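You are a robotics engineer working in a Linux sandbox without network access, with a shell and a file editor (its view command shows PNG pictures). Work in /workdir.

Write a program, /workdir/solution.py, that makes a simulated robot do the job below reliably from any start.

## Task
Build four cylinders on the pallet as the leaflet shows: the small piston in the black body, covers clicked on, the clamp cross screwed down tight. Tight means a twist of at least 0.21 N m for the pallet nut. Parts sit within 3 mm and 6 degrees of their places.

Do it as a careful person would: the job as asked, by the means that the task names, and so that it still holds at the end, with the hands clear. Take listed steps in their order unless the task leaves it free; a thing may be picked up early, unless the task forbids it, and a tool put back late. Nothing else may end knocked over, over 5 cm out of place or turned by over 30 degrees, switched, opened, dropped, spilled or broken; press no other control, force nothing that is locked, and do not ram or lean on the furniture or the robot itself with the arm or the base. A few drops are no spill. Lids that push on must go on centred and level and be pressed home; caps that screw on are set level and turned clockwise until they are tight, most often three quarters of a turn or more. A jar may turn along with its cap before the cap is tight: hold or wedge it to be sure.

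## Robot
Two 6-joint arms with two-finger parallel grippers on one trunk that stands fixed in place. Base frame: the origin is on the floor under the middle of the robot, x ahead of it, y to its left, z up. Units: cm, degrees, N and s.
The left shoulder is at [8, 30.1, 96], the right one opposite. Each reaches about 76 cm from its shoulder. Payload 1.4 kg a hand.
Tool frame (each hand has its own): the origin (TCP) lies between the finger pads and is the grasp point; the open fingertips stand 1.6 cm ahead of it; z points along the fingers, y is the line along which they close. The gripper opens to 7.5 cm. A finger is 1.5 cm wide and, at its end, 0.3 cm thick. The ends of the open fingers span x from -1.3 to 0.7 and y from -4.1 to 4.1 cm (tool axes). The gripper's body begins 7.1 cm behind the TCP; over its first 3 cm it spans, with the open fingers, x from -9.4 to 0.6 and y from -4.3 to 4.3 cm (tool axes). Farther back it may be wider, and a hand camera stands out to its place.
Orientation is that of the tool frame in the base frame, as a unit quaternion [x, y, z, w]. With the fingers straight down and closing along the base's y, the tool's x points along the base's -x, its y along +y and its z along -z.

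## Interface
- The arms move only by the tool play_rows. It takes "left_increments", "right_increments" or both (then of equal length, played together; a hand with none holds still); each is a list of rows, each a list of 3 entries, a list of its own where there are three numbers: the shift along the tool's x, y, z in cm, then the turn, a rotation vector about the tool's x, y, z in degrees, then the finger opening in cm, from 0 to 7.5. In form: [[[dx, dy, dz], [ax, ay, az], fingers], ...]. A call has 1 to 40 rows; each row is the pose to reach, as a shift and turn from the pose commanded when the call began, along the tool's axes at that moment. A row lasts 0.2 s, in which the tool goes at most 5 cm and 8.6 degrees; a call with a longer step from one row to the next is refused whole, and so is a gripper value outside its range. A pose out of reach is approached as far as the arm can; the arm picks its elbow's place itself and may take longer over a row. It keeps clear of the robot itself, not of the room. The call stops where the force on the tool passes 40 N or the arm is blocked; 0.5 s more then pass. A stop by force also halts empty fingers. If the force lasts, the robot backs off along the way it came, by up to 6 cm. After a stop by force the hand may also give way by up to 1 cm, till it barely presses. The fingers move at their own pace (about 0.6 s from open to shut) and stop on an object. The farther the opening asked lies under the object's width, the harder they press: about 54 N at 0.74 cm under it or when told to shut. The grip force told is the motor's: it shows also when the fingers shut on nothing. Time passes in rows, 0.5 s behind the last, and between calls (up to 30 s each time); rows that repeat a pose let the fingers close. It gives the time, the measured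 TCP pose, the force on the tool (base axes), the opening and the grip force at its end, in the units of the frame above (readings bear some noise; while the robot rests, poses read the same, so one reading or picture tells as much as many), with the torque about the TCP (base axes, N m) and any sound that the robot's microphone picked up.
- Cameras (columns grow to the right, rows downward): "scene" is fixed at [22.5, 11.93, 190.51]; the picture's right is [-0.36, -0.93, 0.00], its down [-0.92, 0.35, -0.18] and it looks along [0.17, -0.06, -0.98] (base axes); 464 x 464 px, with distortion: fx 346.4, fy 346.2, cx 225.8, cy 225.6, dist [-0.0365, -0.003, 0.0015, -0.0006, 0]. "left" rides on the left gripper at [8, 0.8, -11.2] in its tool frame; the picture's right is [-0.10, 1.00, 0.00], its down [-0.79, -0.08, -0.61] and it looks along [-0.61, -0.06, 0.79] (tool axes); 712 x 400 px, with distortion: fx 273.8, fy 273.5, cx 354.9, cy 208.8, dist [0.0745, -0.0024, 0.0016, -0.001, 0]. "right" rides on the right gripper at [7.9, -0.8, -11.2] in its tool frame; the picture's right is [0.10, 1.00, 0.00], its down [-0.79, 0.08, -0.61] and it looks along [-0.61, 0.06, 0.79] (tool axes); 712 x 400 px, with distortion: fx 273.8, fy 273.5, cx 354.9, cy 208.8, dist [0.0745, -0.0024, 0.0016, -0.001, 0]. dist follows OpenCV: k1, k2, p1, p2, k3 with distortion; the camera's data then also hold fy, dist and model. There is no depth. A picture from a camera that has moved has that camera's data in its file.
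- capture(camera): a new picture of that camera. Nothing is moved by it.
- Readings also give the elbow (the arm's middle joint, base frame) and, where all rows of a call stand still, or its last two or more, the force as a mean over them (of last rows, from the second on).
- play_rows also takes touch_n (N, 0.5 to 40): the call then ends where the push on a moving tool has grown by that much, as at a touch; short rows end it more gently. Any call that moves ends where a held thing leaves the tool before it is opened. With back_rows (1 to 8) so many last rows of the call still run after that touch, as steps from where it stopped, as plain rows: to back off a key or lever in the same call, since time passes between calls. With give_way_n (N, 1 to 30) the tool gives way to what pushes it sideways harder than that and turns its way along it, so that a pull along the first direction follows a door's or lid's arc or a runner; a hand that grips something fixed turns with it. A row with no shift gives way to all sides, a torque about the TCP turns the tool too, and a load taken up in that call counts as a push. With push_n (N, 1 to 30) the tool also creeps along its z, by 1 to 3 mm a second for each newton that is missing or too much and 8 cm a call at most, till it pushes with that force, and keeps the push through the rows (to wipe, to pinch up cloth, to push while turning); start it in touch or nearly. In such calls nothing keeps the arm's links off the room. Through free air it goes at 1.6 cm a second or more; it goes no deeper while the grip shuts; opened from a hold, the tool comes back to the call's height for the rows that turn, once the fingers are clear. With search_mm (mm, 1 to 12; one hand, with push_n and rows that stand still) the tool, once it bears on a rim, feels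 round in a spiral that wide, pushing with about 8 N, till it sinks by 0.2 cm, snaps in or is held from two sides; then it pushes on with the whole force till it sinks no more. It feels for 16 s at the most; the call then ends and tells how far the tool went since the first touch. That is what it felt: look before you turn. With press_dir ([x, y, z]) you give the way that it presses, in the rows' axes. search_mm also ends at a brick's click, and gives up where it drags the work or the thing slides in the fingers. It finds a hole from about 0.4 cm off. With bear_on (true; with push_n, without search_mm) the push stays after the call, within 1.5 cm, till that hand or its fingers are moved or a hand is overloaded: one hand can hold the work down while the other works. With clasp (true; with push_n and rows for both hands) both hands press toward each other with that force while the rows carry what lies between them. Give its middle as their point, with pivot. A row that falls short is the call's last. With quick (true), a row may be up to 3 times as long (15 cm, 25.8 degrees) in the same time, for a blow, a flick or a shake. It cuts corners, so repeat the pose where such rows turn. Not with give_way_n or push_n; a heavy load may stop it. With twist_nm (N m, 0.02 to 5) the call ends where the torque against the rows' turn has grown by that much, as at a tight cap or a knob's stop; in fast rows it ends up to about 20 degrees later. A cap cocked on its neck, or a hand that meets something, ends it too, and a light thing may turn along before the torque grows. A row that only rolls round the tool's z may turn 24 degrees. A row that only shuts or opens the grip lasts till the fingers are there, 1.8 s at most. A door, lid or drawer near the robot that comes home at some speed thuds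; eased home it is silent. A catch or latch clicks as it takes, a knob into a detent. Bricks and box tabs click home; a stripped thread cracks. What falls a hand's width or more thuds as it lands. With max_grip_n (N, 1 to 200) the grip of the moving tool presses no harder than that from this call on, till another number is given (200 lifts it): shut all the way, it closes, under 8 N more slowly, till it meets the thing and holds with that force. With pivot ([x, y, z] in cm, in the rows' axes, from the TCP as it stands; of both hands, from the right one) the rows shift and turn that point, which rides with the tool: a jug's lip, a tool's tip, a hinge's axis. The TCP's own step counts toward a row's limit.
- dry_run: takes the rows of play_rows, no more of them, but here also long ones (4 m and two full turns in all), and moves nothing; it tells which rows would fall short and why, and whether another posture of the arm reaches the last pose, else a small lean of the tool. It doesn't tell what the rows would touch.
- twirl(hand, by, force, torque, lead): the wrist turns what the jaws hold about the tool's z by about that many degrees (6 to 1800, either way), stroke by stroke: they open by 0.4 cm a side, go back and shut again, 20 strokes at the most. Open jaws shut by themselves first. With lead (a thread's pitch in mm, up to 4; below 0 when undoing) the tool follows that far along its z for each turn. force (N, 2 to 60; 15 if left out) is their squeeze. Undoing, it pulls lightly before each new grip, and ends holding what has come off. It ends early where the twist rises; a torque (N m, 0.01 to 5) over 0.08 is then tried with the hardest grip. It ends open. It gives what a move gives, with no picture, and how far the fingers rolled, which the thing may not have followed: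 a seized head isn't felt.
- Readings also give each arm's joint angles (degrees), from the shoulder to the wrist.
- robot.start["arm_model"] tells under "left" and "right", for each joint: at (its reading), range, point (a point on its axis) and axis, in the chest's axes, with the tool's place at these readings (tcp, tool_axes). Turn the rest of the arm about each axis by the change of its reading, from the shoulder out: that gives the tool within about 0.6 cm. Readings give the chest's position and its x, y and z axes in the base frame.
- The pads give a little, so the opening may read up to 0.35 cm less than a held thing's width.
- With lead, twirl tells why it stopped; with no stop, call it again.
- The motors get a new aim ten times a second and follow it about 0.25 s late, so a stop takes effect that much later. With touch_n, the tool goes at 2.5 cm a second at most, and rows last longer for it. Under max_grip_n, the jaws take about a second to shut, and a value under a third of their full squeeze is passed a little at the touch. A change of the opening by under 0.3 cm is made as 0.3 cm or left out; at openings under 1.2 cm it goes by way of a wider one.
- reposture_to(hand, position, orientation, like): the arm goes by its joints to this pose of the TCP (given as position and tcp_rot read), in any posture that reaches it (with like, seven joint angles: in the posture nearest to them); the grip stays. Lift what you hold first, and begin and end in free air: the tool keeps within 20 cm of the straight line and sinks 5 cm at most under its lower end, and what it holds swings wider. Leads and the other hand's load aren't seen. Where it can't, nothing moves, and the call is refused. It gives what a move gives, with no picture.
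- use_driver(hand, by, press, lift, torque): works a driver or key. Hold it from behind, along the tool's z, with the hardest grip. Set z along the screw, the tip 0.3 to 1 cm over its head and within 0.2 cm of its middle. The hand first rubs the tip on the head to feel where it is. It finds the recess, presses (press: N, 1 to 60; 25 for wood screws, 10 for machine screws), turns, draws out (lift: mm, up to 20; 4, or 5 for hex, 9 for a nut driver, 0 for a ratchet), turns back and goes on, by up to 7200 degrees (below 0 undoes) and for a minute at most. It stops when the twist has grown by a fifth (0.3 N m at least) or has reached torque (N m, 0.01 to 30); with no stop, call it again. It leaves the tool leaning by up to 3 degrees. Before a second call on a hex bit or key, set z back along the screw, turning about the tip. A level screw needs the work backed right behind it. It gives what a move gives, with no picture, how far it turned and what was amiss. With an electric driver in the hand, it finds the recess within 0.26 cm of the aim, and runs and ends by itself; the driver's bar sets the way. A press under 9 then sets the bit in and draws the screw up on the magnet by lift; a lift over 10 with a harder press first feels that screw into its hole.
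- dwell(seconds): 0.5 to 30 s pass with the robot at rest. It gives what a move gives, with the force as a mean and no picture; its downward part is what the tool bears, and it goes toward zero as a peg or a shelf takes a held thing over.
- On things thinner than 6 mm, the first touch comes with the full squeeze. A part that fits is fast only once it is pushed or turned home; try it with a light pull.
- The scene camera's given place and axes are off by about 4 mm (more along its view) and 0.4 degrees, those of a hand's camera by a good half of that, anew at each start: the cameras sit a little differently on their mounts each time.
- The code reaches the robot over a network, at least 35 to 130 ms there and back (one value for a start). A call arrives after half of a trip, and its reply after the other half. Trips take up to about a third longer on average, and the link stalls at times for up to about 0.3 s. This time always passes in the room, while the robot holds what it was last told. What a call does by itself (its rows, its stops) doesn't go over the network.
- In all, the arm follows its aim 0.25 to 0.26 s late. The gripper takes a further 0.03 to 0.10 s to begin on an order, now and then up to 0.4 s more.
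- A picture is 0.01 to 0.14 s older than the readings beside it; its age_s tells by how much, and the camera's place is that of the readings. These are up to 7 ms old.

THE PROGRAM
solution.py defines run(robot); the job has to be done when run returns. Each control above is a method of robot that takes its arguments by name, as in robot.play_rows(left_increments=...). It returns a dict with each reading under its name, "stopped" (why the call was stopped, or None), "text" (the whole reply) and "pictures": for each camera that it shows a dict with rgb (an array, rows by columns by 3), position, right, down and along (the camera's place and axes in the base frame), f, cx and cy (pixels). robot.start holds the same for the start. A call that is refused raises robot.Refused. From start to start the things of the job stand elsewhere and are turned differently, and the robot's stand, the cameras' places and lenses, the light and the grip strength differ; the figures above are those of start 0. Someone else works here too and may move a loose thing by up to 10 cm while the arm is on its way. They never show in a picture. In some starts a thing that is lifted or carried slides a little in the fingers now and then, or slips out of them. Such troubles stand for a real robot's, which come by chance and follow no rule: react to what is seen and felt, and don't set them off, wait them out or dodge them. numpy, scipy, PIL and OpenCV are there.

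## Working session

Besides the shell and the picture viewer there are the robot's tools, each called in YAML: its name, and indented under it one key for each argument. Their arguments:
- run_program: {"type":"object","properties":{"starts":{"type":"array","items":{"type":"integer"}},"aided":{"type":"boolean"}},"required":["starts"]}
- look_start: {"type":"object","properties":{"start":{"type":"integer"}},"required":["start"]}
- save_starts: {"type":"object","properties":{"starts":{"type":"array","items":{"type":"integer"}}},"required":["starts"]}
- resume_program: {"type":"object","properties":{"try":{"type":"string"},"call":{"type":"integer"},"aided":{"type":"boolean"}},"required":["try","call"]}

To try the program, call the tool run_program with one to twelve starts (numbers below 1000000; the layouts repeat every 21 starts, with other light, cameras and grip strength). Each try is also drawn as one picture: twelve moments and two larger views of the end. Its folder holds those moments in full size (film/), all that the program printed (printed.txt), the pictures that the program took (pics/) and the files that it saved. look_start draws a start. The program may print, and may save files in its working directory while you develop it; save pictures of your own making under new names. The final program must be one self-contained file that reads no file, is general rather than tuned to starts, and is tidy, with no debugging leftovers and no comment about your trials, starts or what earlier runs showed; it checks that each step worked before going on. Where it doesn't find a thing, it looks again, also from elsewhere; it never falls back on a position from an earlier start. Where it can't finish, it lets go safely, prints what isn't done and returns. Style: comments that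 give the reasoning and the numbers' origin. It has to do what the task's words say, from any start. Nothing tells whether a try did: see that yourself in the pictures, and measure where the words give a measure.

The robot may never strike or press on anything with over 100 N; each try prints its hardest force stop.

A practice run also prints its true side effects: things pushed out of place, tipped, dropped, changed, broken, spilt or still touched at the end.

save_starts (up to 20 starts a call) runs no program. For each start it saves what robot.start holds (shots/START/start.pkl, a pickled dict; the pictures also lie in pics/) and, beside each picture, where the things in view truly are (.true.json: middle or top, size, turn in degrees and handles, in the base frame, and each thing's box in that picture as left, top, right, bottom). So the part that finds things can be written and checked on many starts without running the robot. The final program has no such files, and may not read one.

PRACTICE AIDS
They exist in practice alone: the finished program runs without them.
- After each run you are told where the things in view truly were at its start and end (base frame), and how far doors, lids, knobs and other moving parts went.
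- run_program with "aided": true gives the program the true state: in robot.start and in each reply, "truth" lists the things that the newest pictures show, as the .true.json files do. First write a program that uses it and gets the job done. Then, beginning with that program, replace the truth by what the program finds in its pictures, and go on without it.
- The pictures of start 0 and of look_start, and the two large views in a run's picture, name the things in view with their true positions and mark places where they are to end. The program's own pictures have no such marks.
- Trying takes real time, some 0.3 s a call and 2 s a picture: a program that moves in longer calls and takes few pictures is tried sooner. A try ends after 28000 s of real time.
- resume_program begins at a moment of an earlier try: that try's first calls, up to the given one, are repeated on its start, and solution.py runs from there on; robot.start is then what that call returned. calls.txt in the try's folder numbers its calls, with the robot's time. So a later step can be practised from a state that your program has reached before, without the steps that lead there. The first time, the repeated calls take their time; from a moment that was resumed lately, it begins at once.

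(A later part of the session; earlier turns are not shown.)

View /workdir/tmp/a.png

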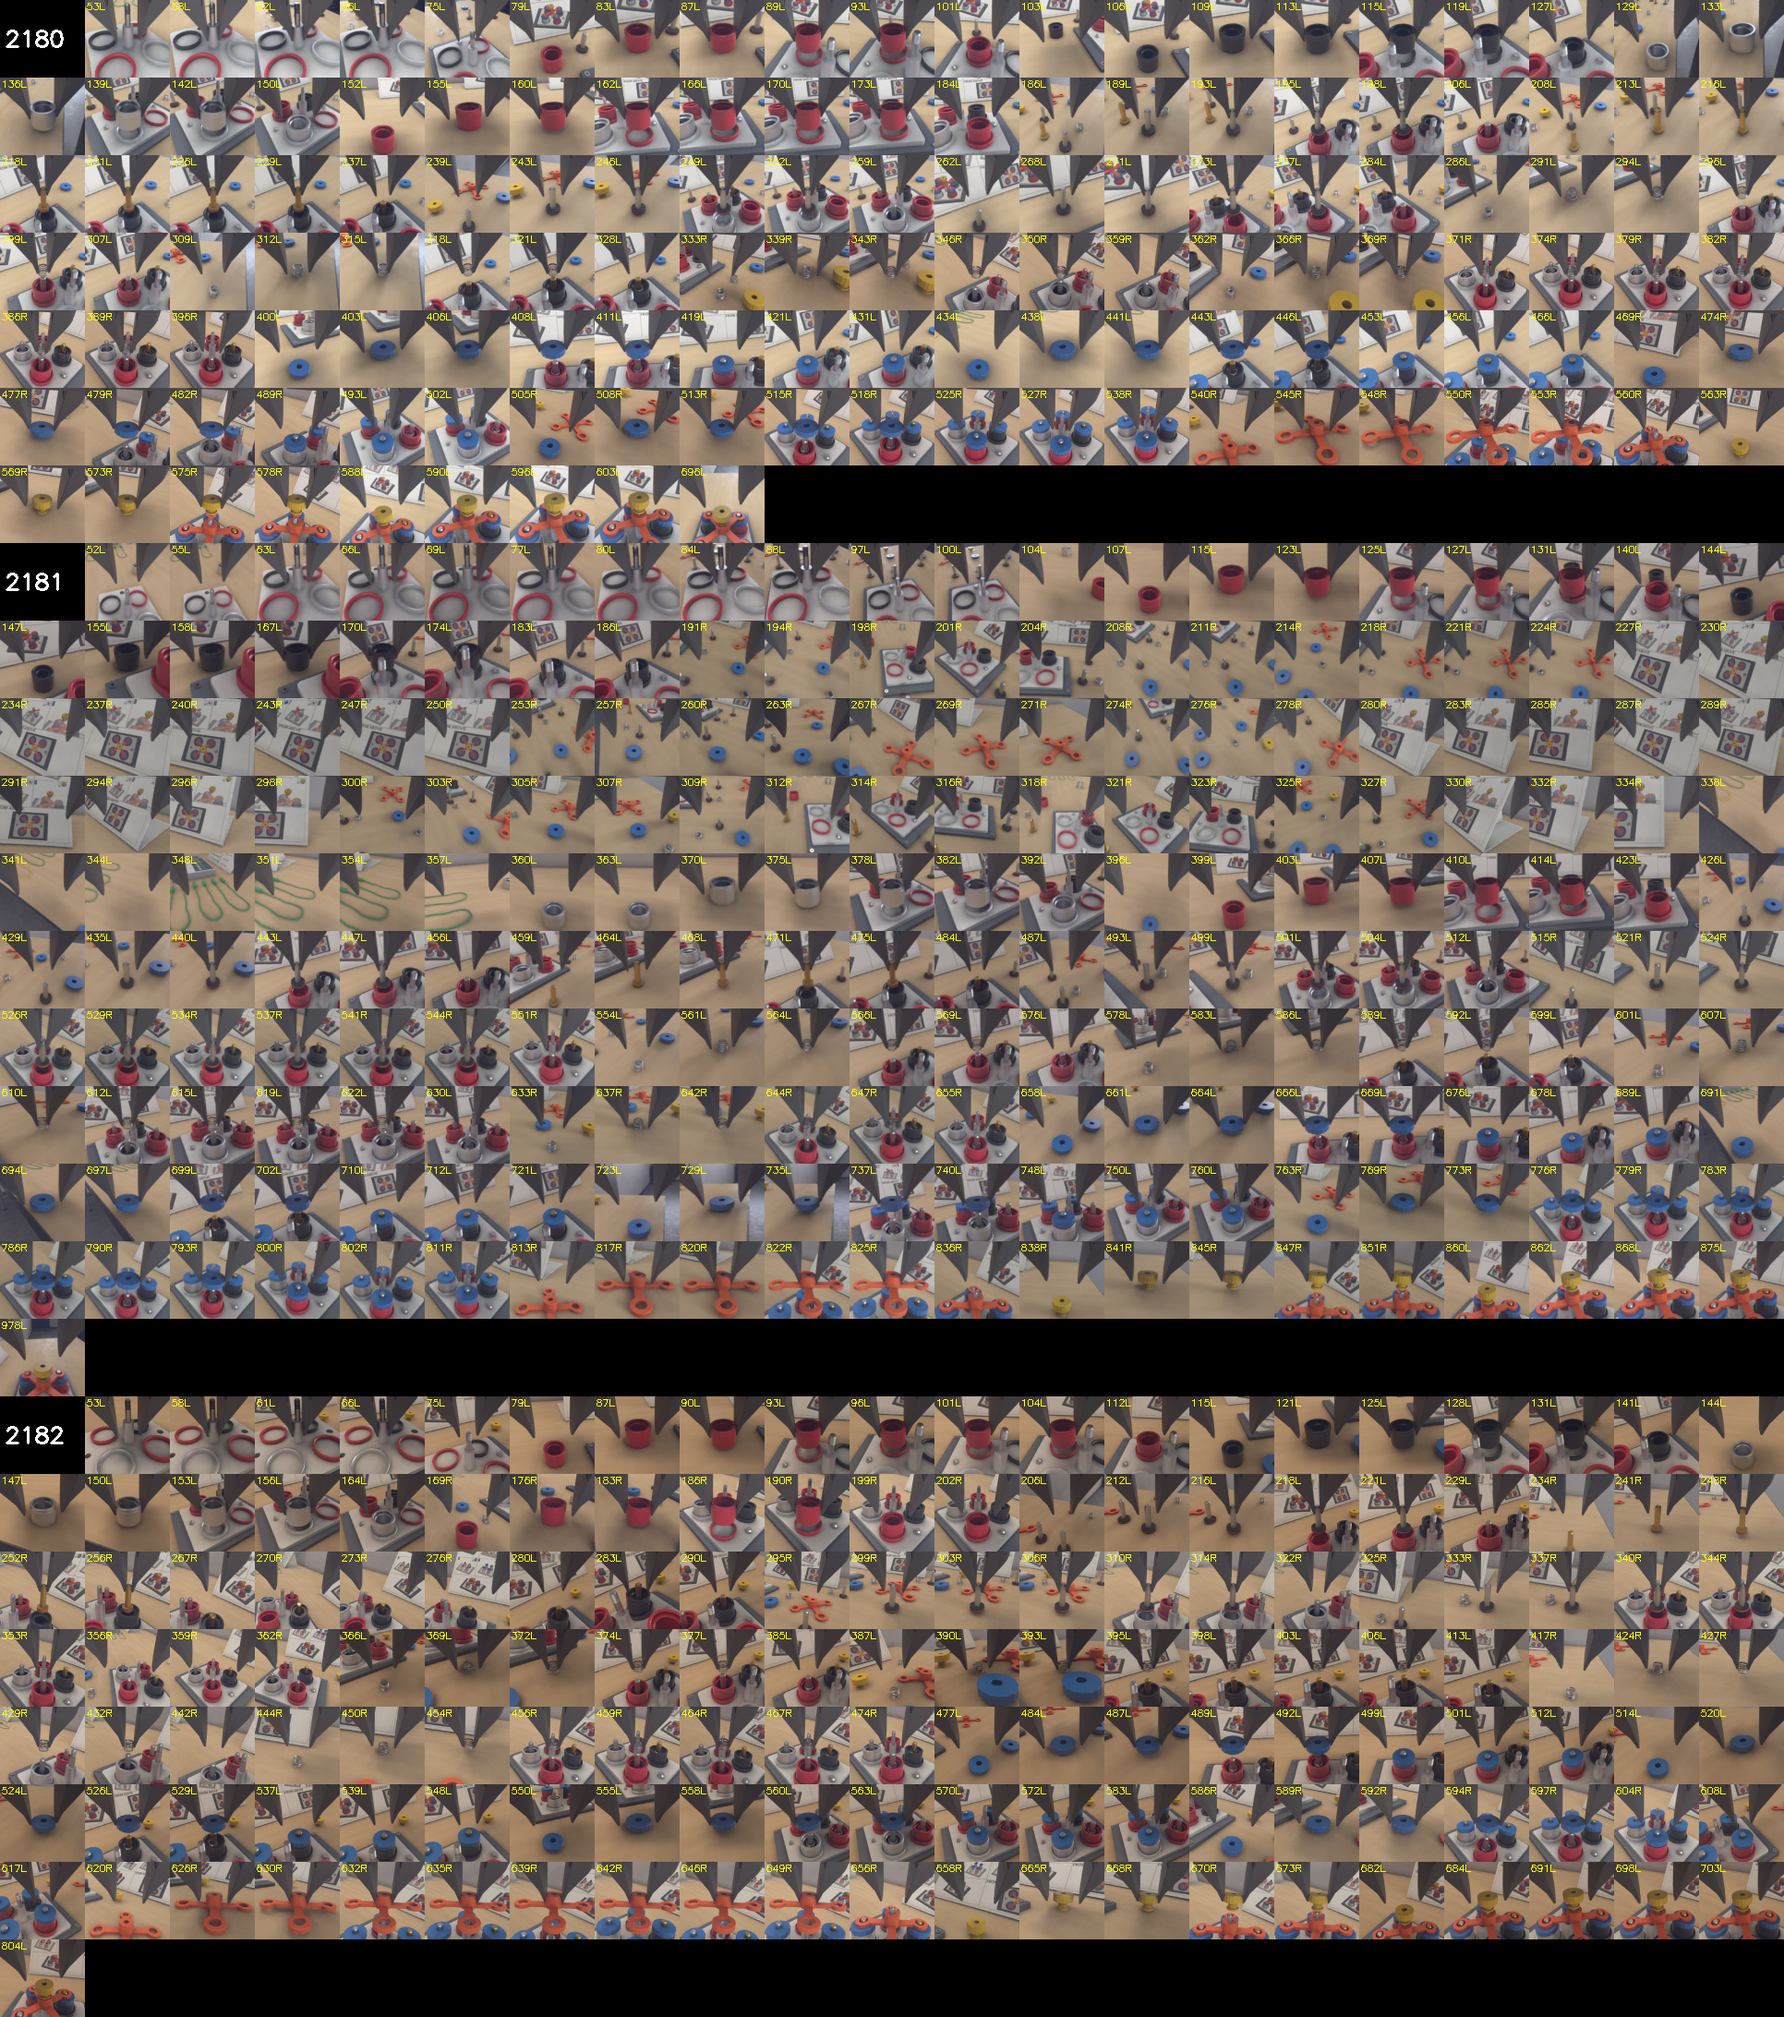

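View /workdir/tmp/b.png

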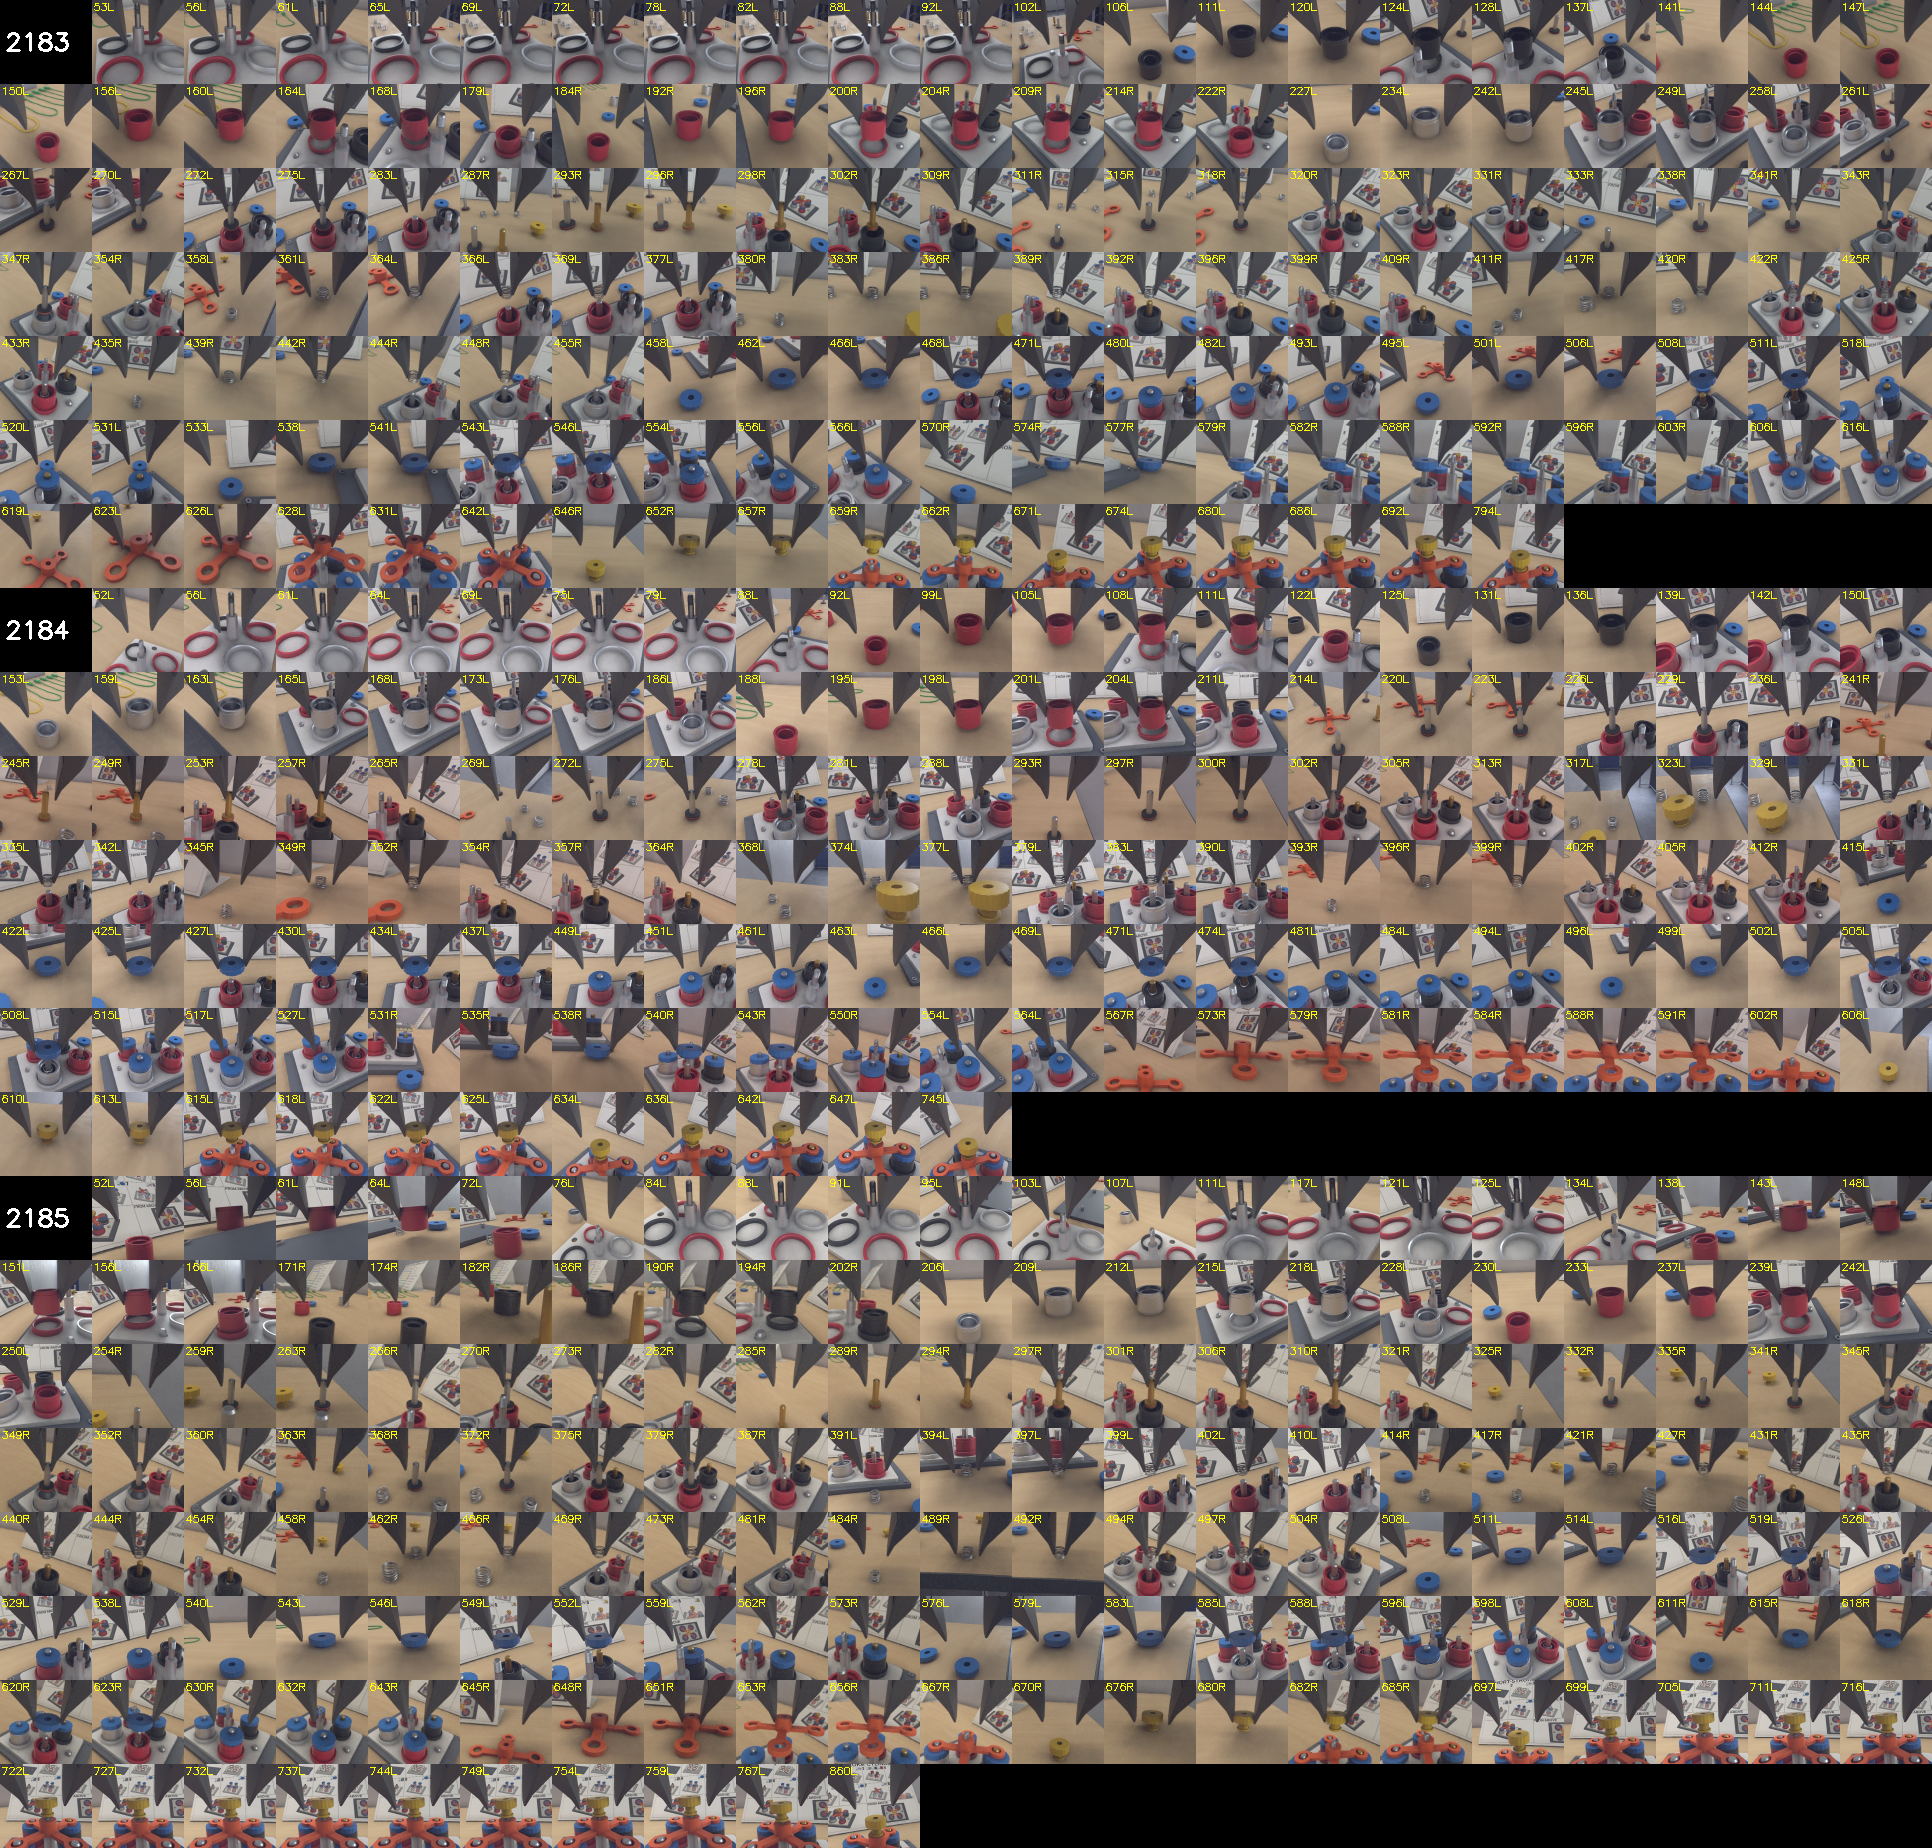

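View /workdir/tmp/c.png

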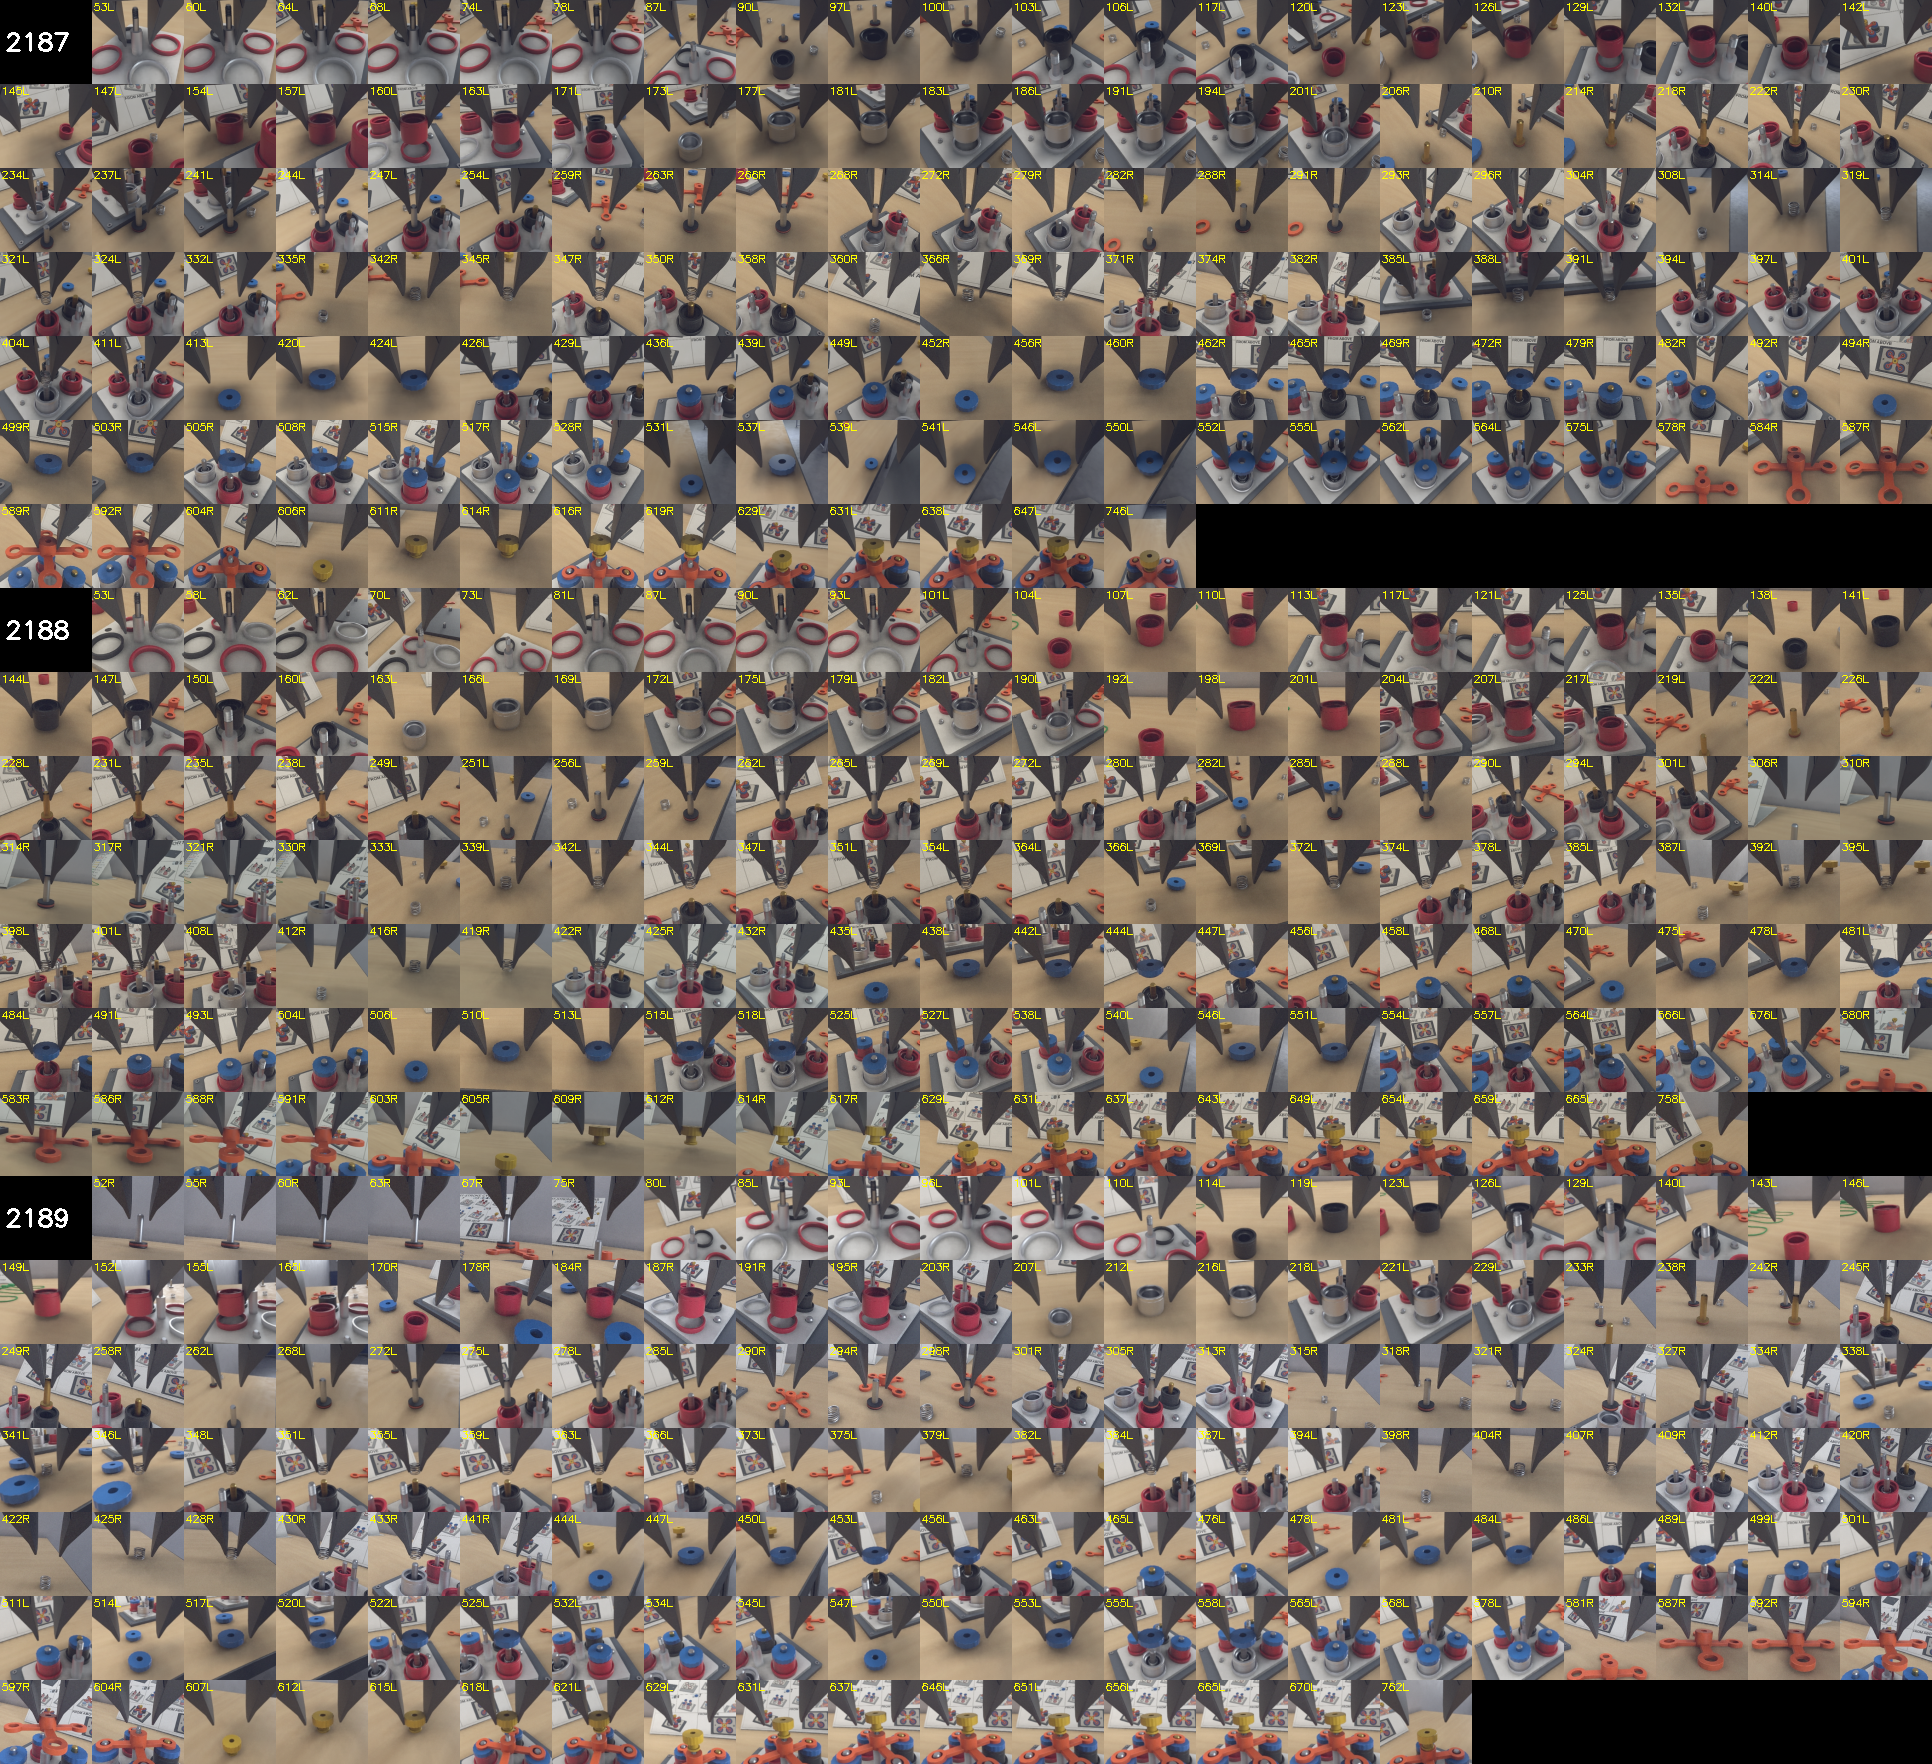

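View /workdir/tmp/d.png

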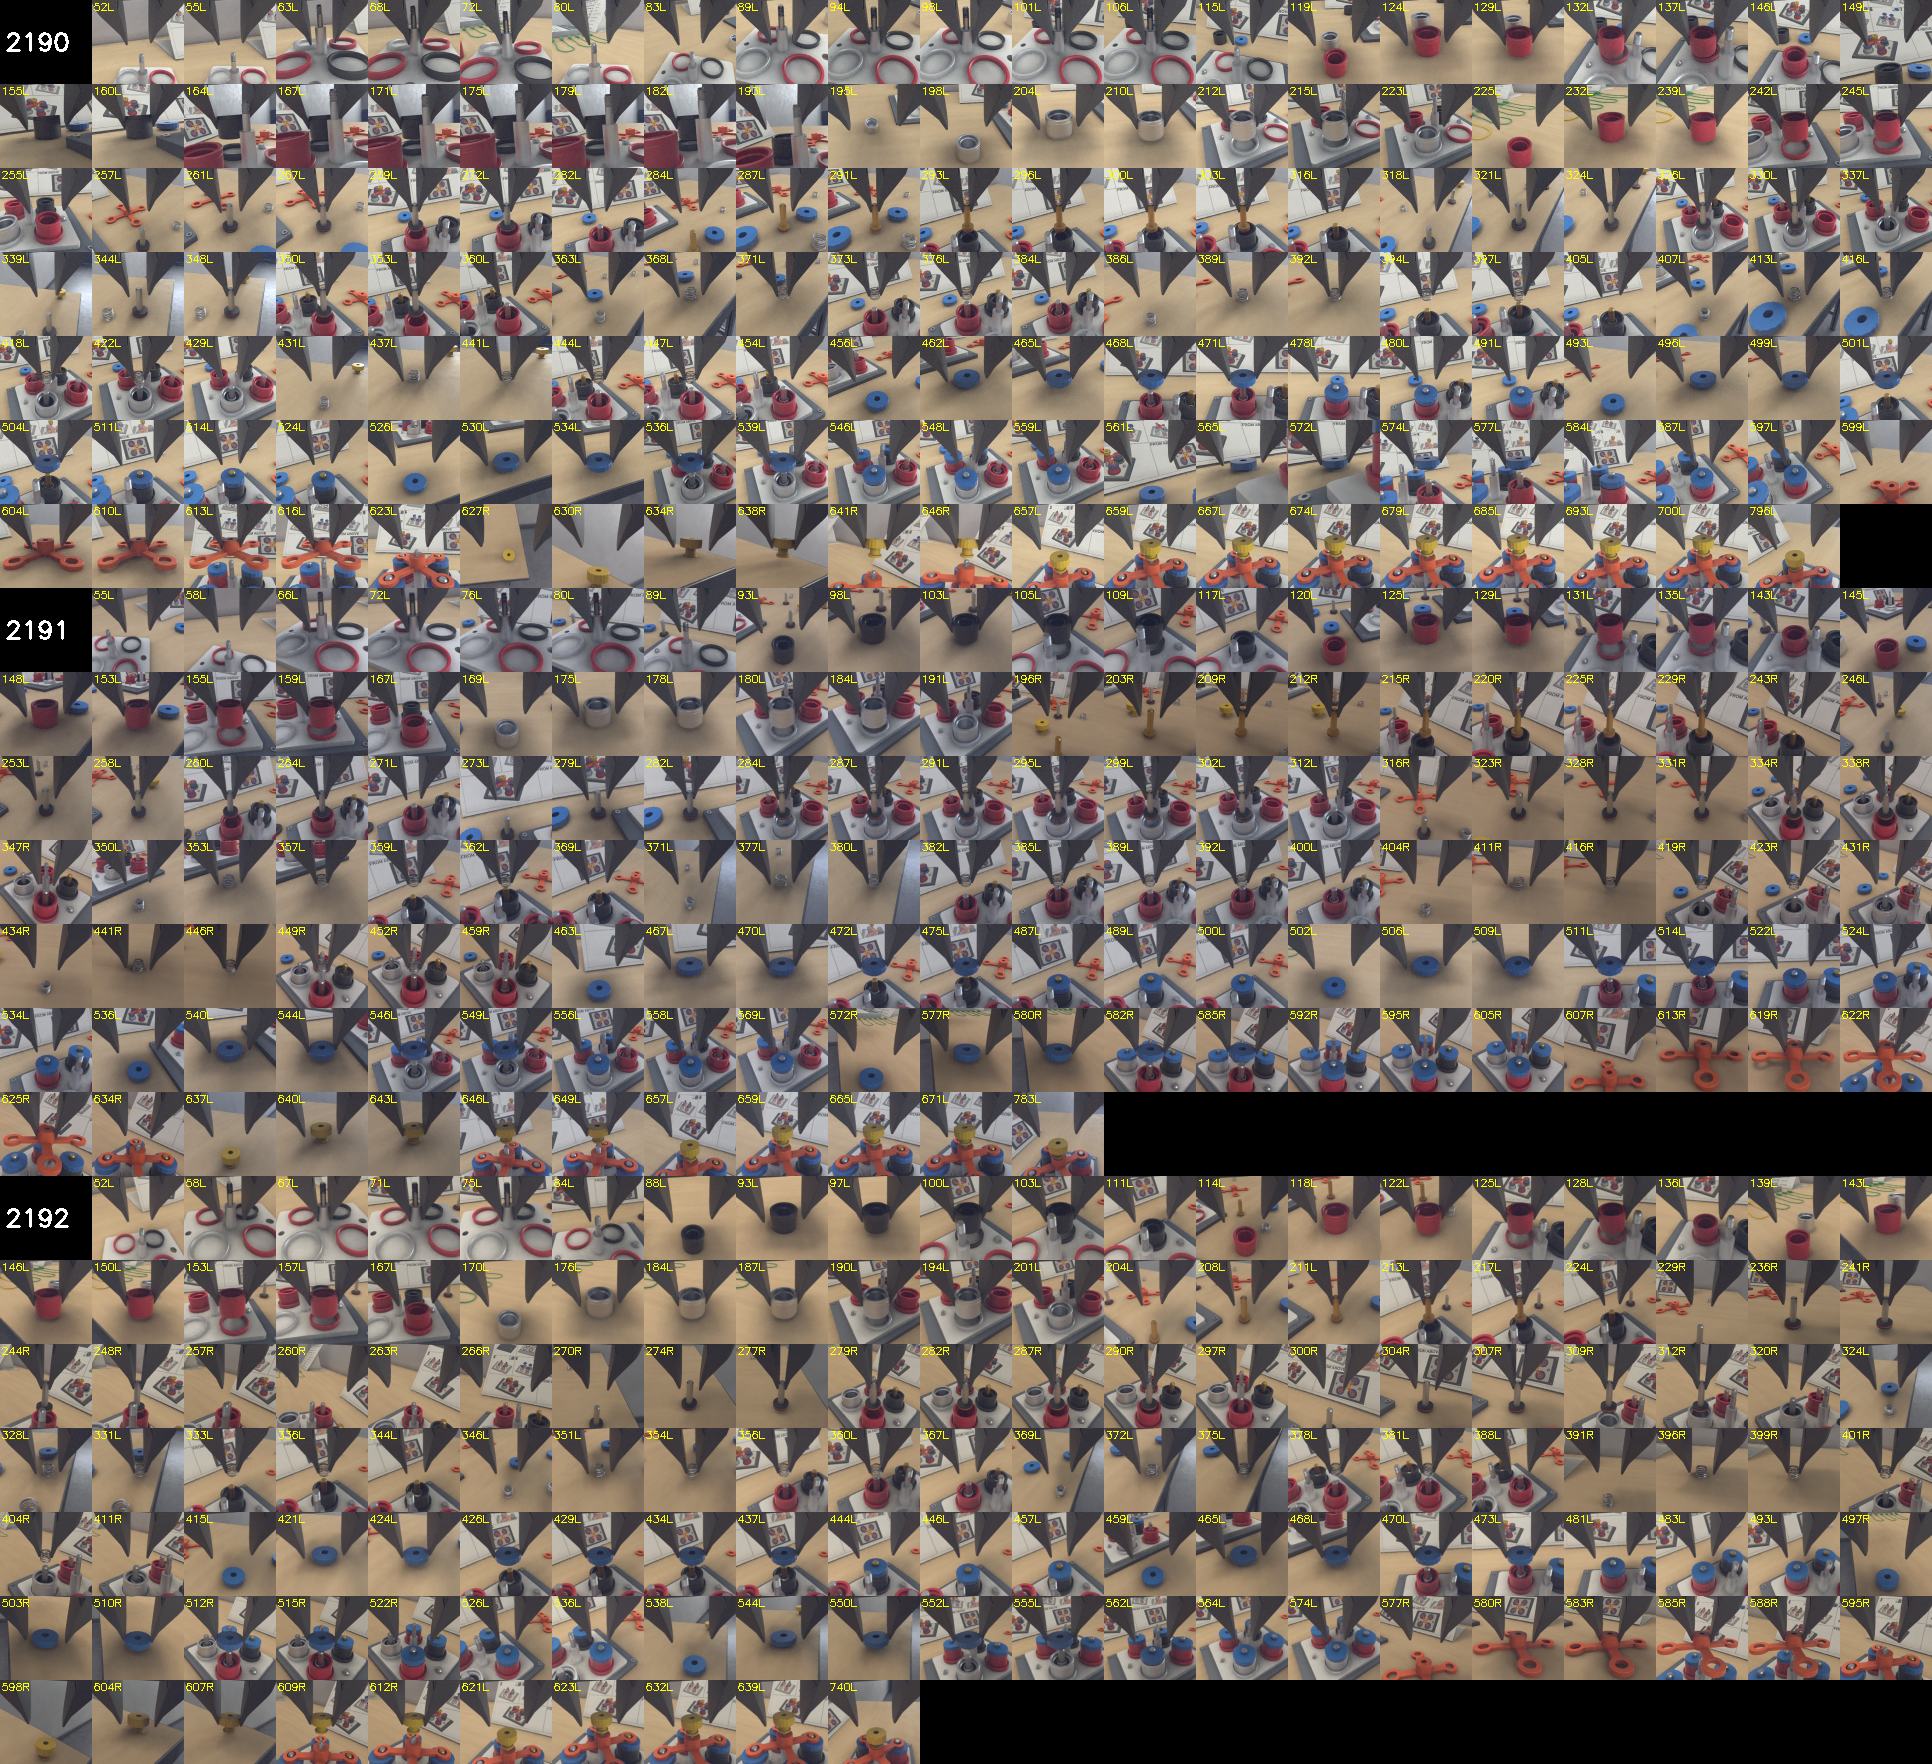

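```bash
cd /workdir && cmp solution.py runs/sol042.py && sed -n 1,24p solution.py && grep -n -i -E "#.*\b(trial|tried|run [0-9]|layout|earlier run|practice|debug|todo)\b" solution.py; grep -n "print(" solution.py; python - <<'E'
import cv2, numpy as np, glob
rows=[]
for s,ns in ((2181,(63,66,77,80,84,88)),(2183,(53,56,61,65,72,92)),(2182,(256,267,273,280,283,290))):
    t=[]
    for n in ns:
        f=glob.glob(f'runs/042_start{s}/pics/{n:03d}_*.png')[0]
        im=cv2.imread(f)[::-1,::-1][60:360,216:496].copy()
        cv2.putText(im,f'{s}/{n}',(2,14),0,0.5,(0,255,255),1); t.append(im)
    rows.append(np.hstack(t))
cv2.imwrite('tmp/a.png',np.vstack(rows))
E
```

```text
"""Builds four pneumatic cylinders on a pallet, in the leaflet's order.

The pallet goes on the base plate's pins, each body in the ring of its colour, the pistons head down in the bodies (the
small one in the black body), then the springs, the covers, the clamp cross and the nut.

The parts fit with under a millimetre of play, and the hands are read some degrees off.  So all is steered by the hand
cameras.  Solid models of the parts are fitted to the edges in every picture, and one Kalman filter keeps the parts'
poses and both arms' errors.  A picture is taken before each grip, with each part in the fingers, and after each part
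has been let go; a part that has been moved, has slid or has fallen is looked for and taken anew.

Units are cm, degrees and N, in the robot's base frame.
"""

import copy
import itertools
import re

import cv2
import numpy as np
from scipy.linalg import block_diag
from scipy.spatial import ConvexHull
from scipy.spatial.transform import Rotation

# ---------------------------------------------------------------- poses
2841:                print(f"The {arm.name} hand isn't back at its side, since {trouble}.")
2849:        print(f"The four cylinders are built: {job.snaps()} clicks were heard, and the nut took {job.twist:.2f} N m.")
2851:        print(f"Stopped, since {trouble}.  Not done: {', '.join(job.to_do)}.")
```

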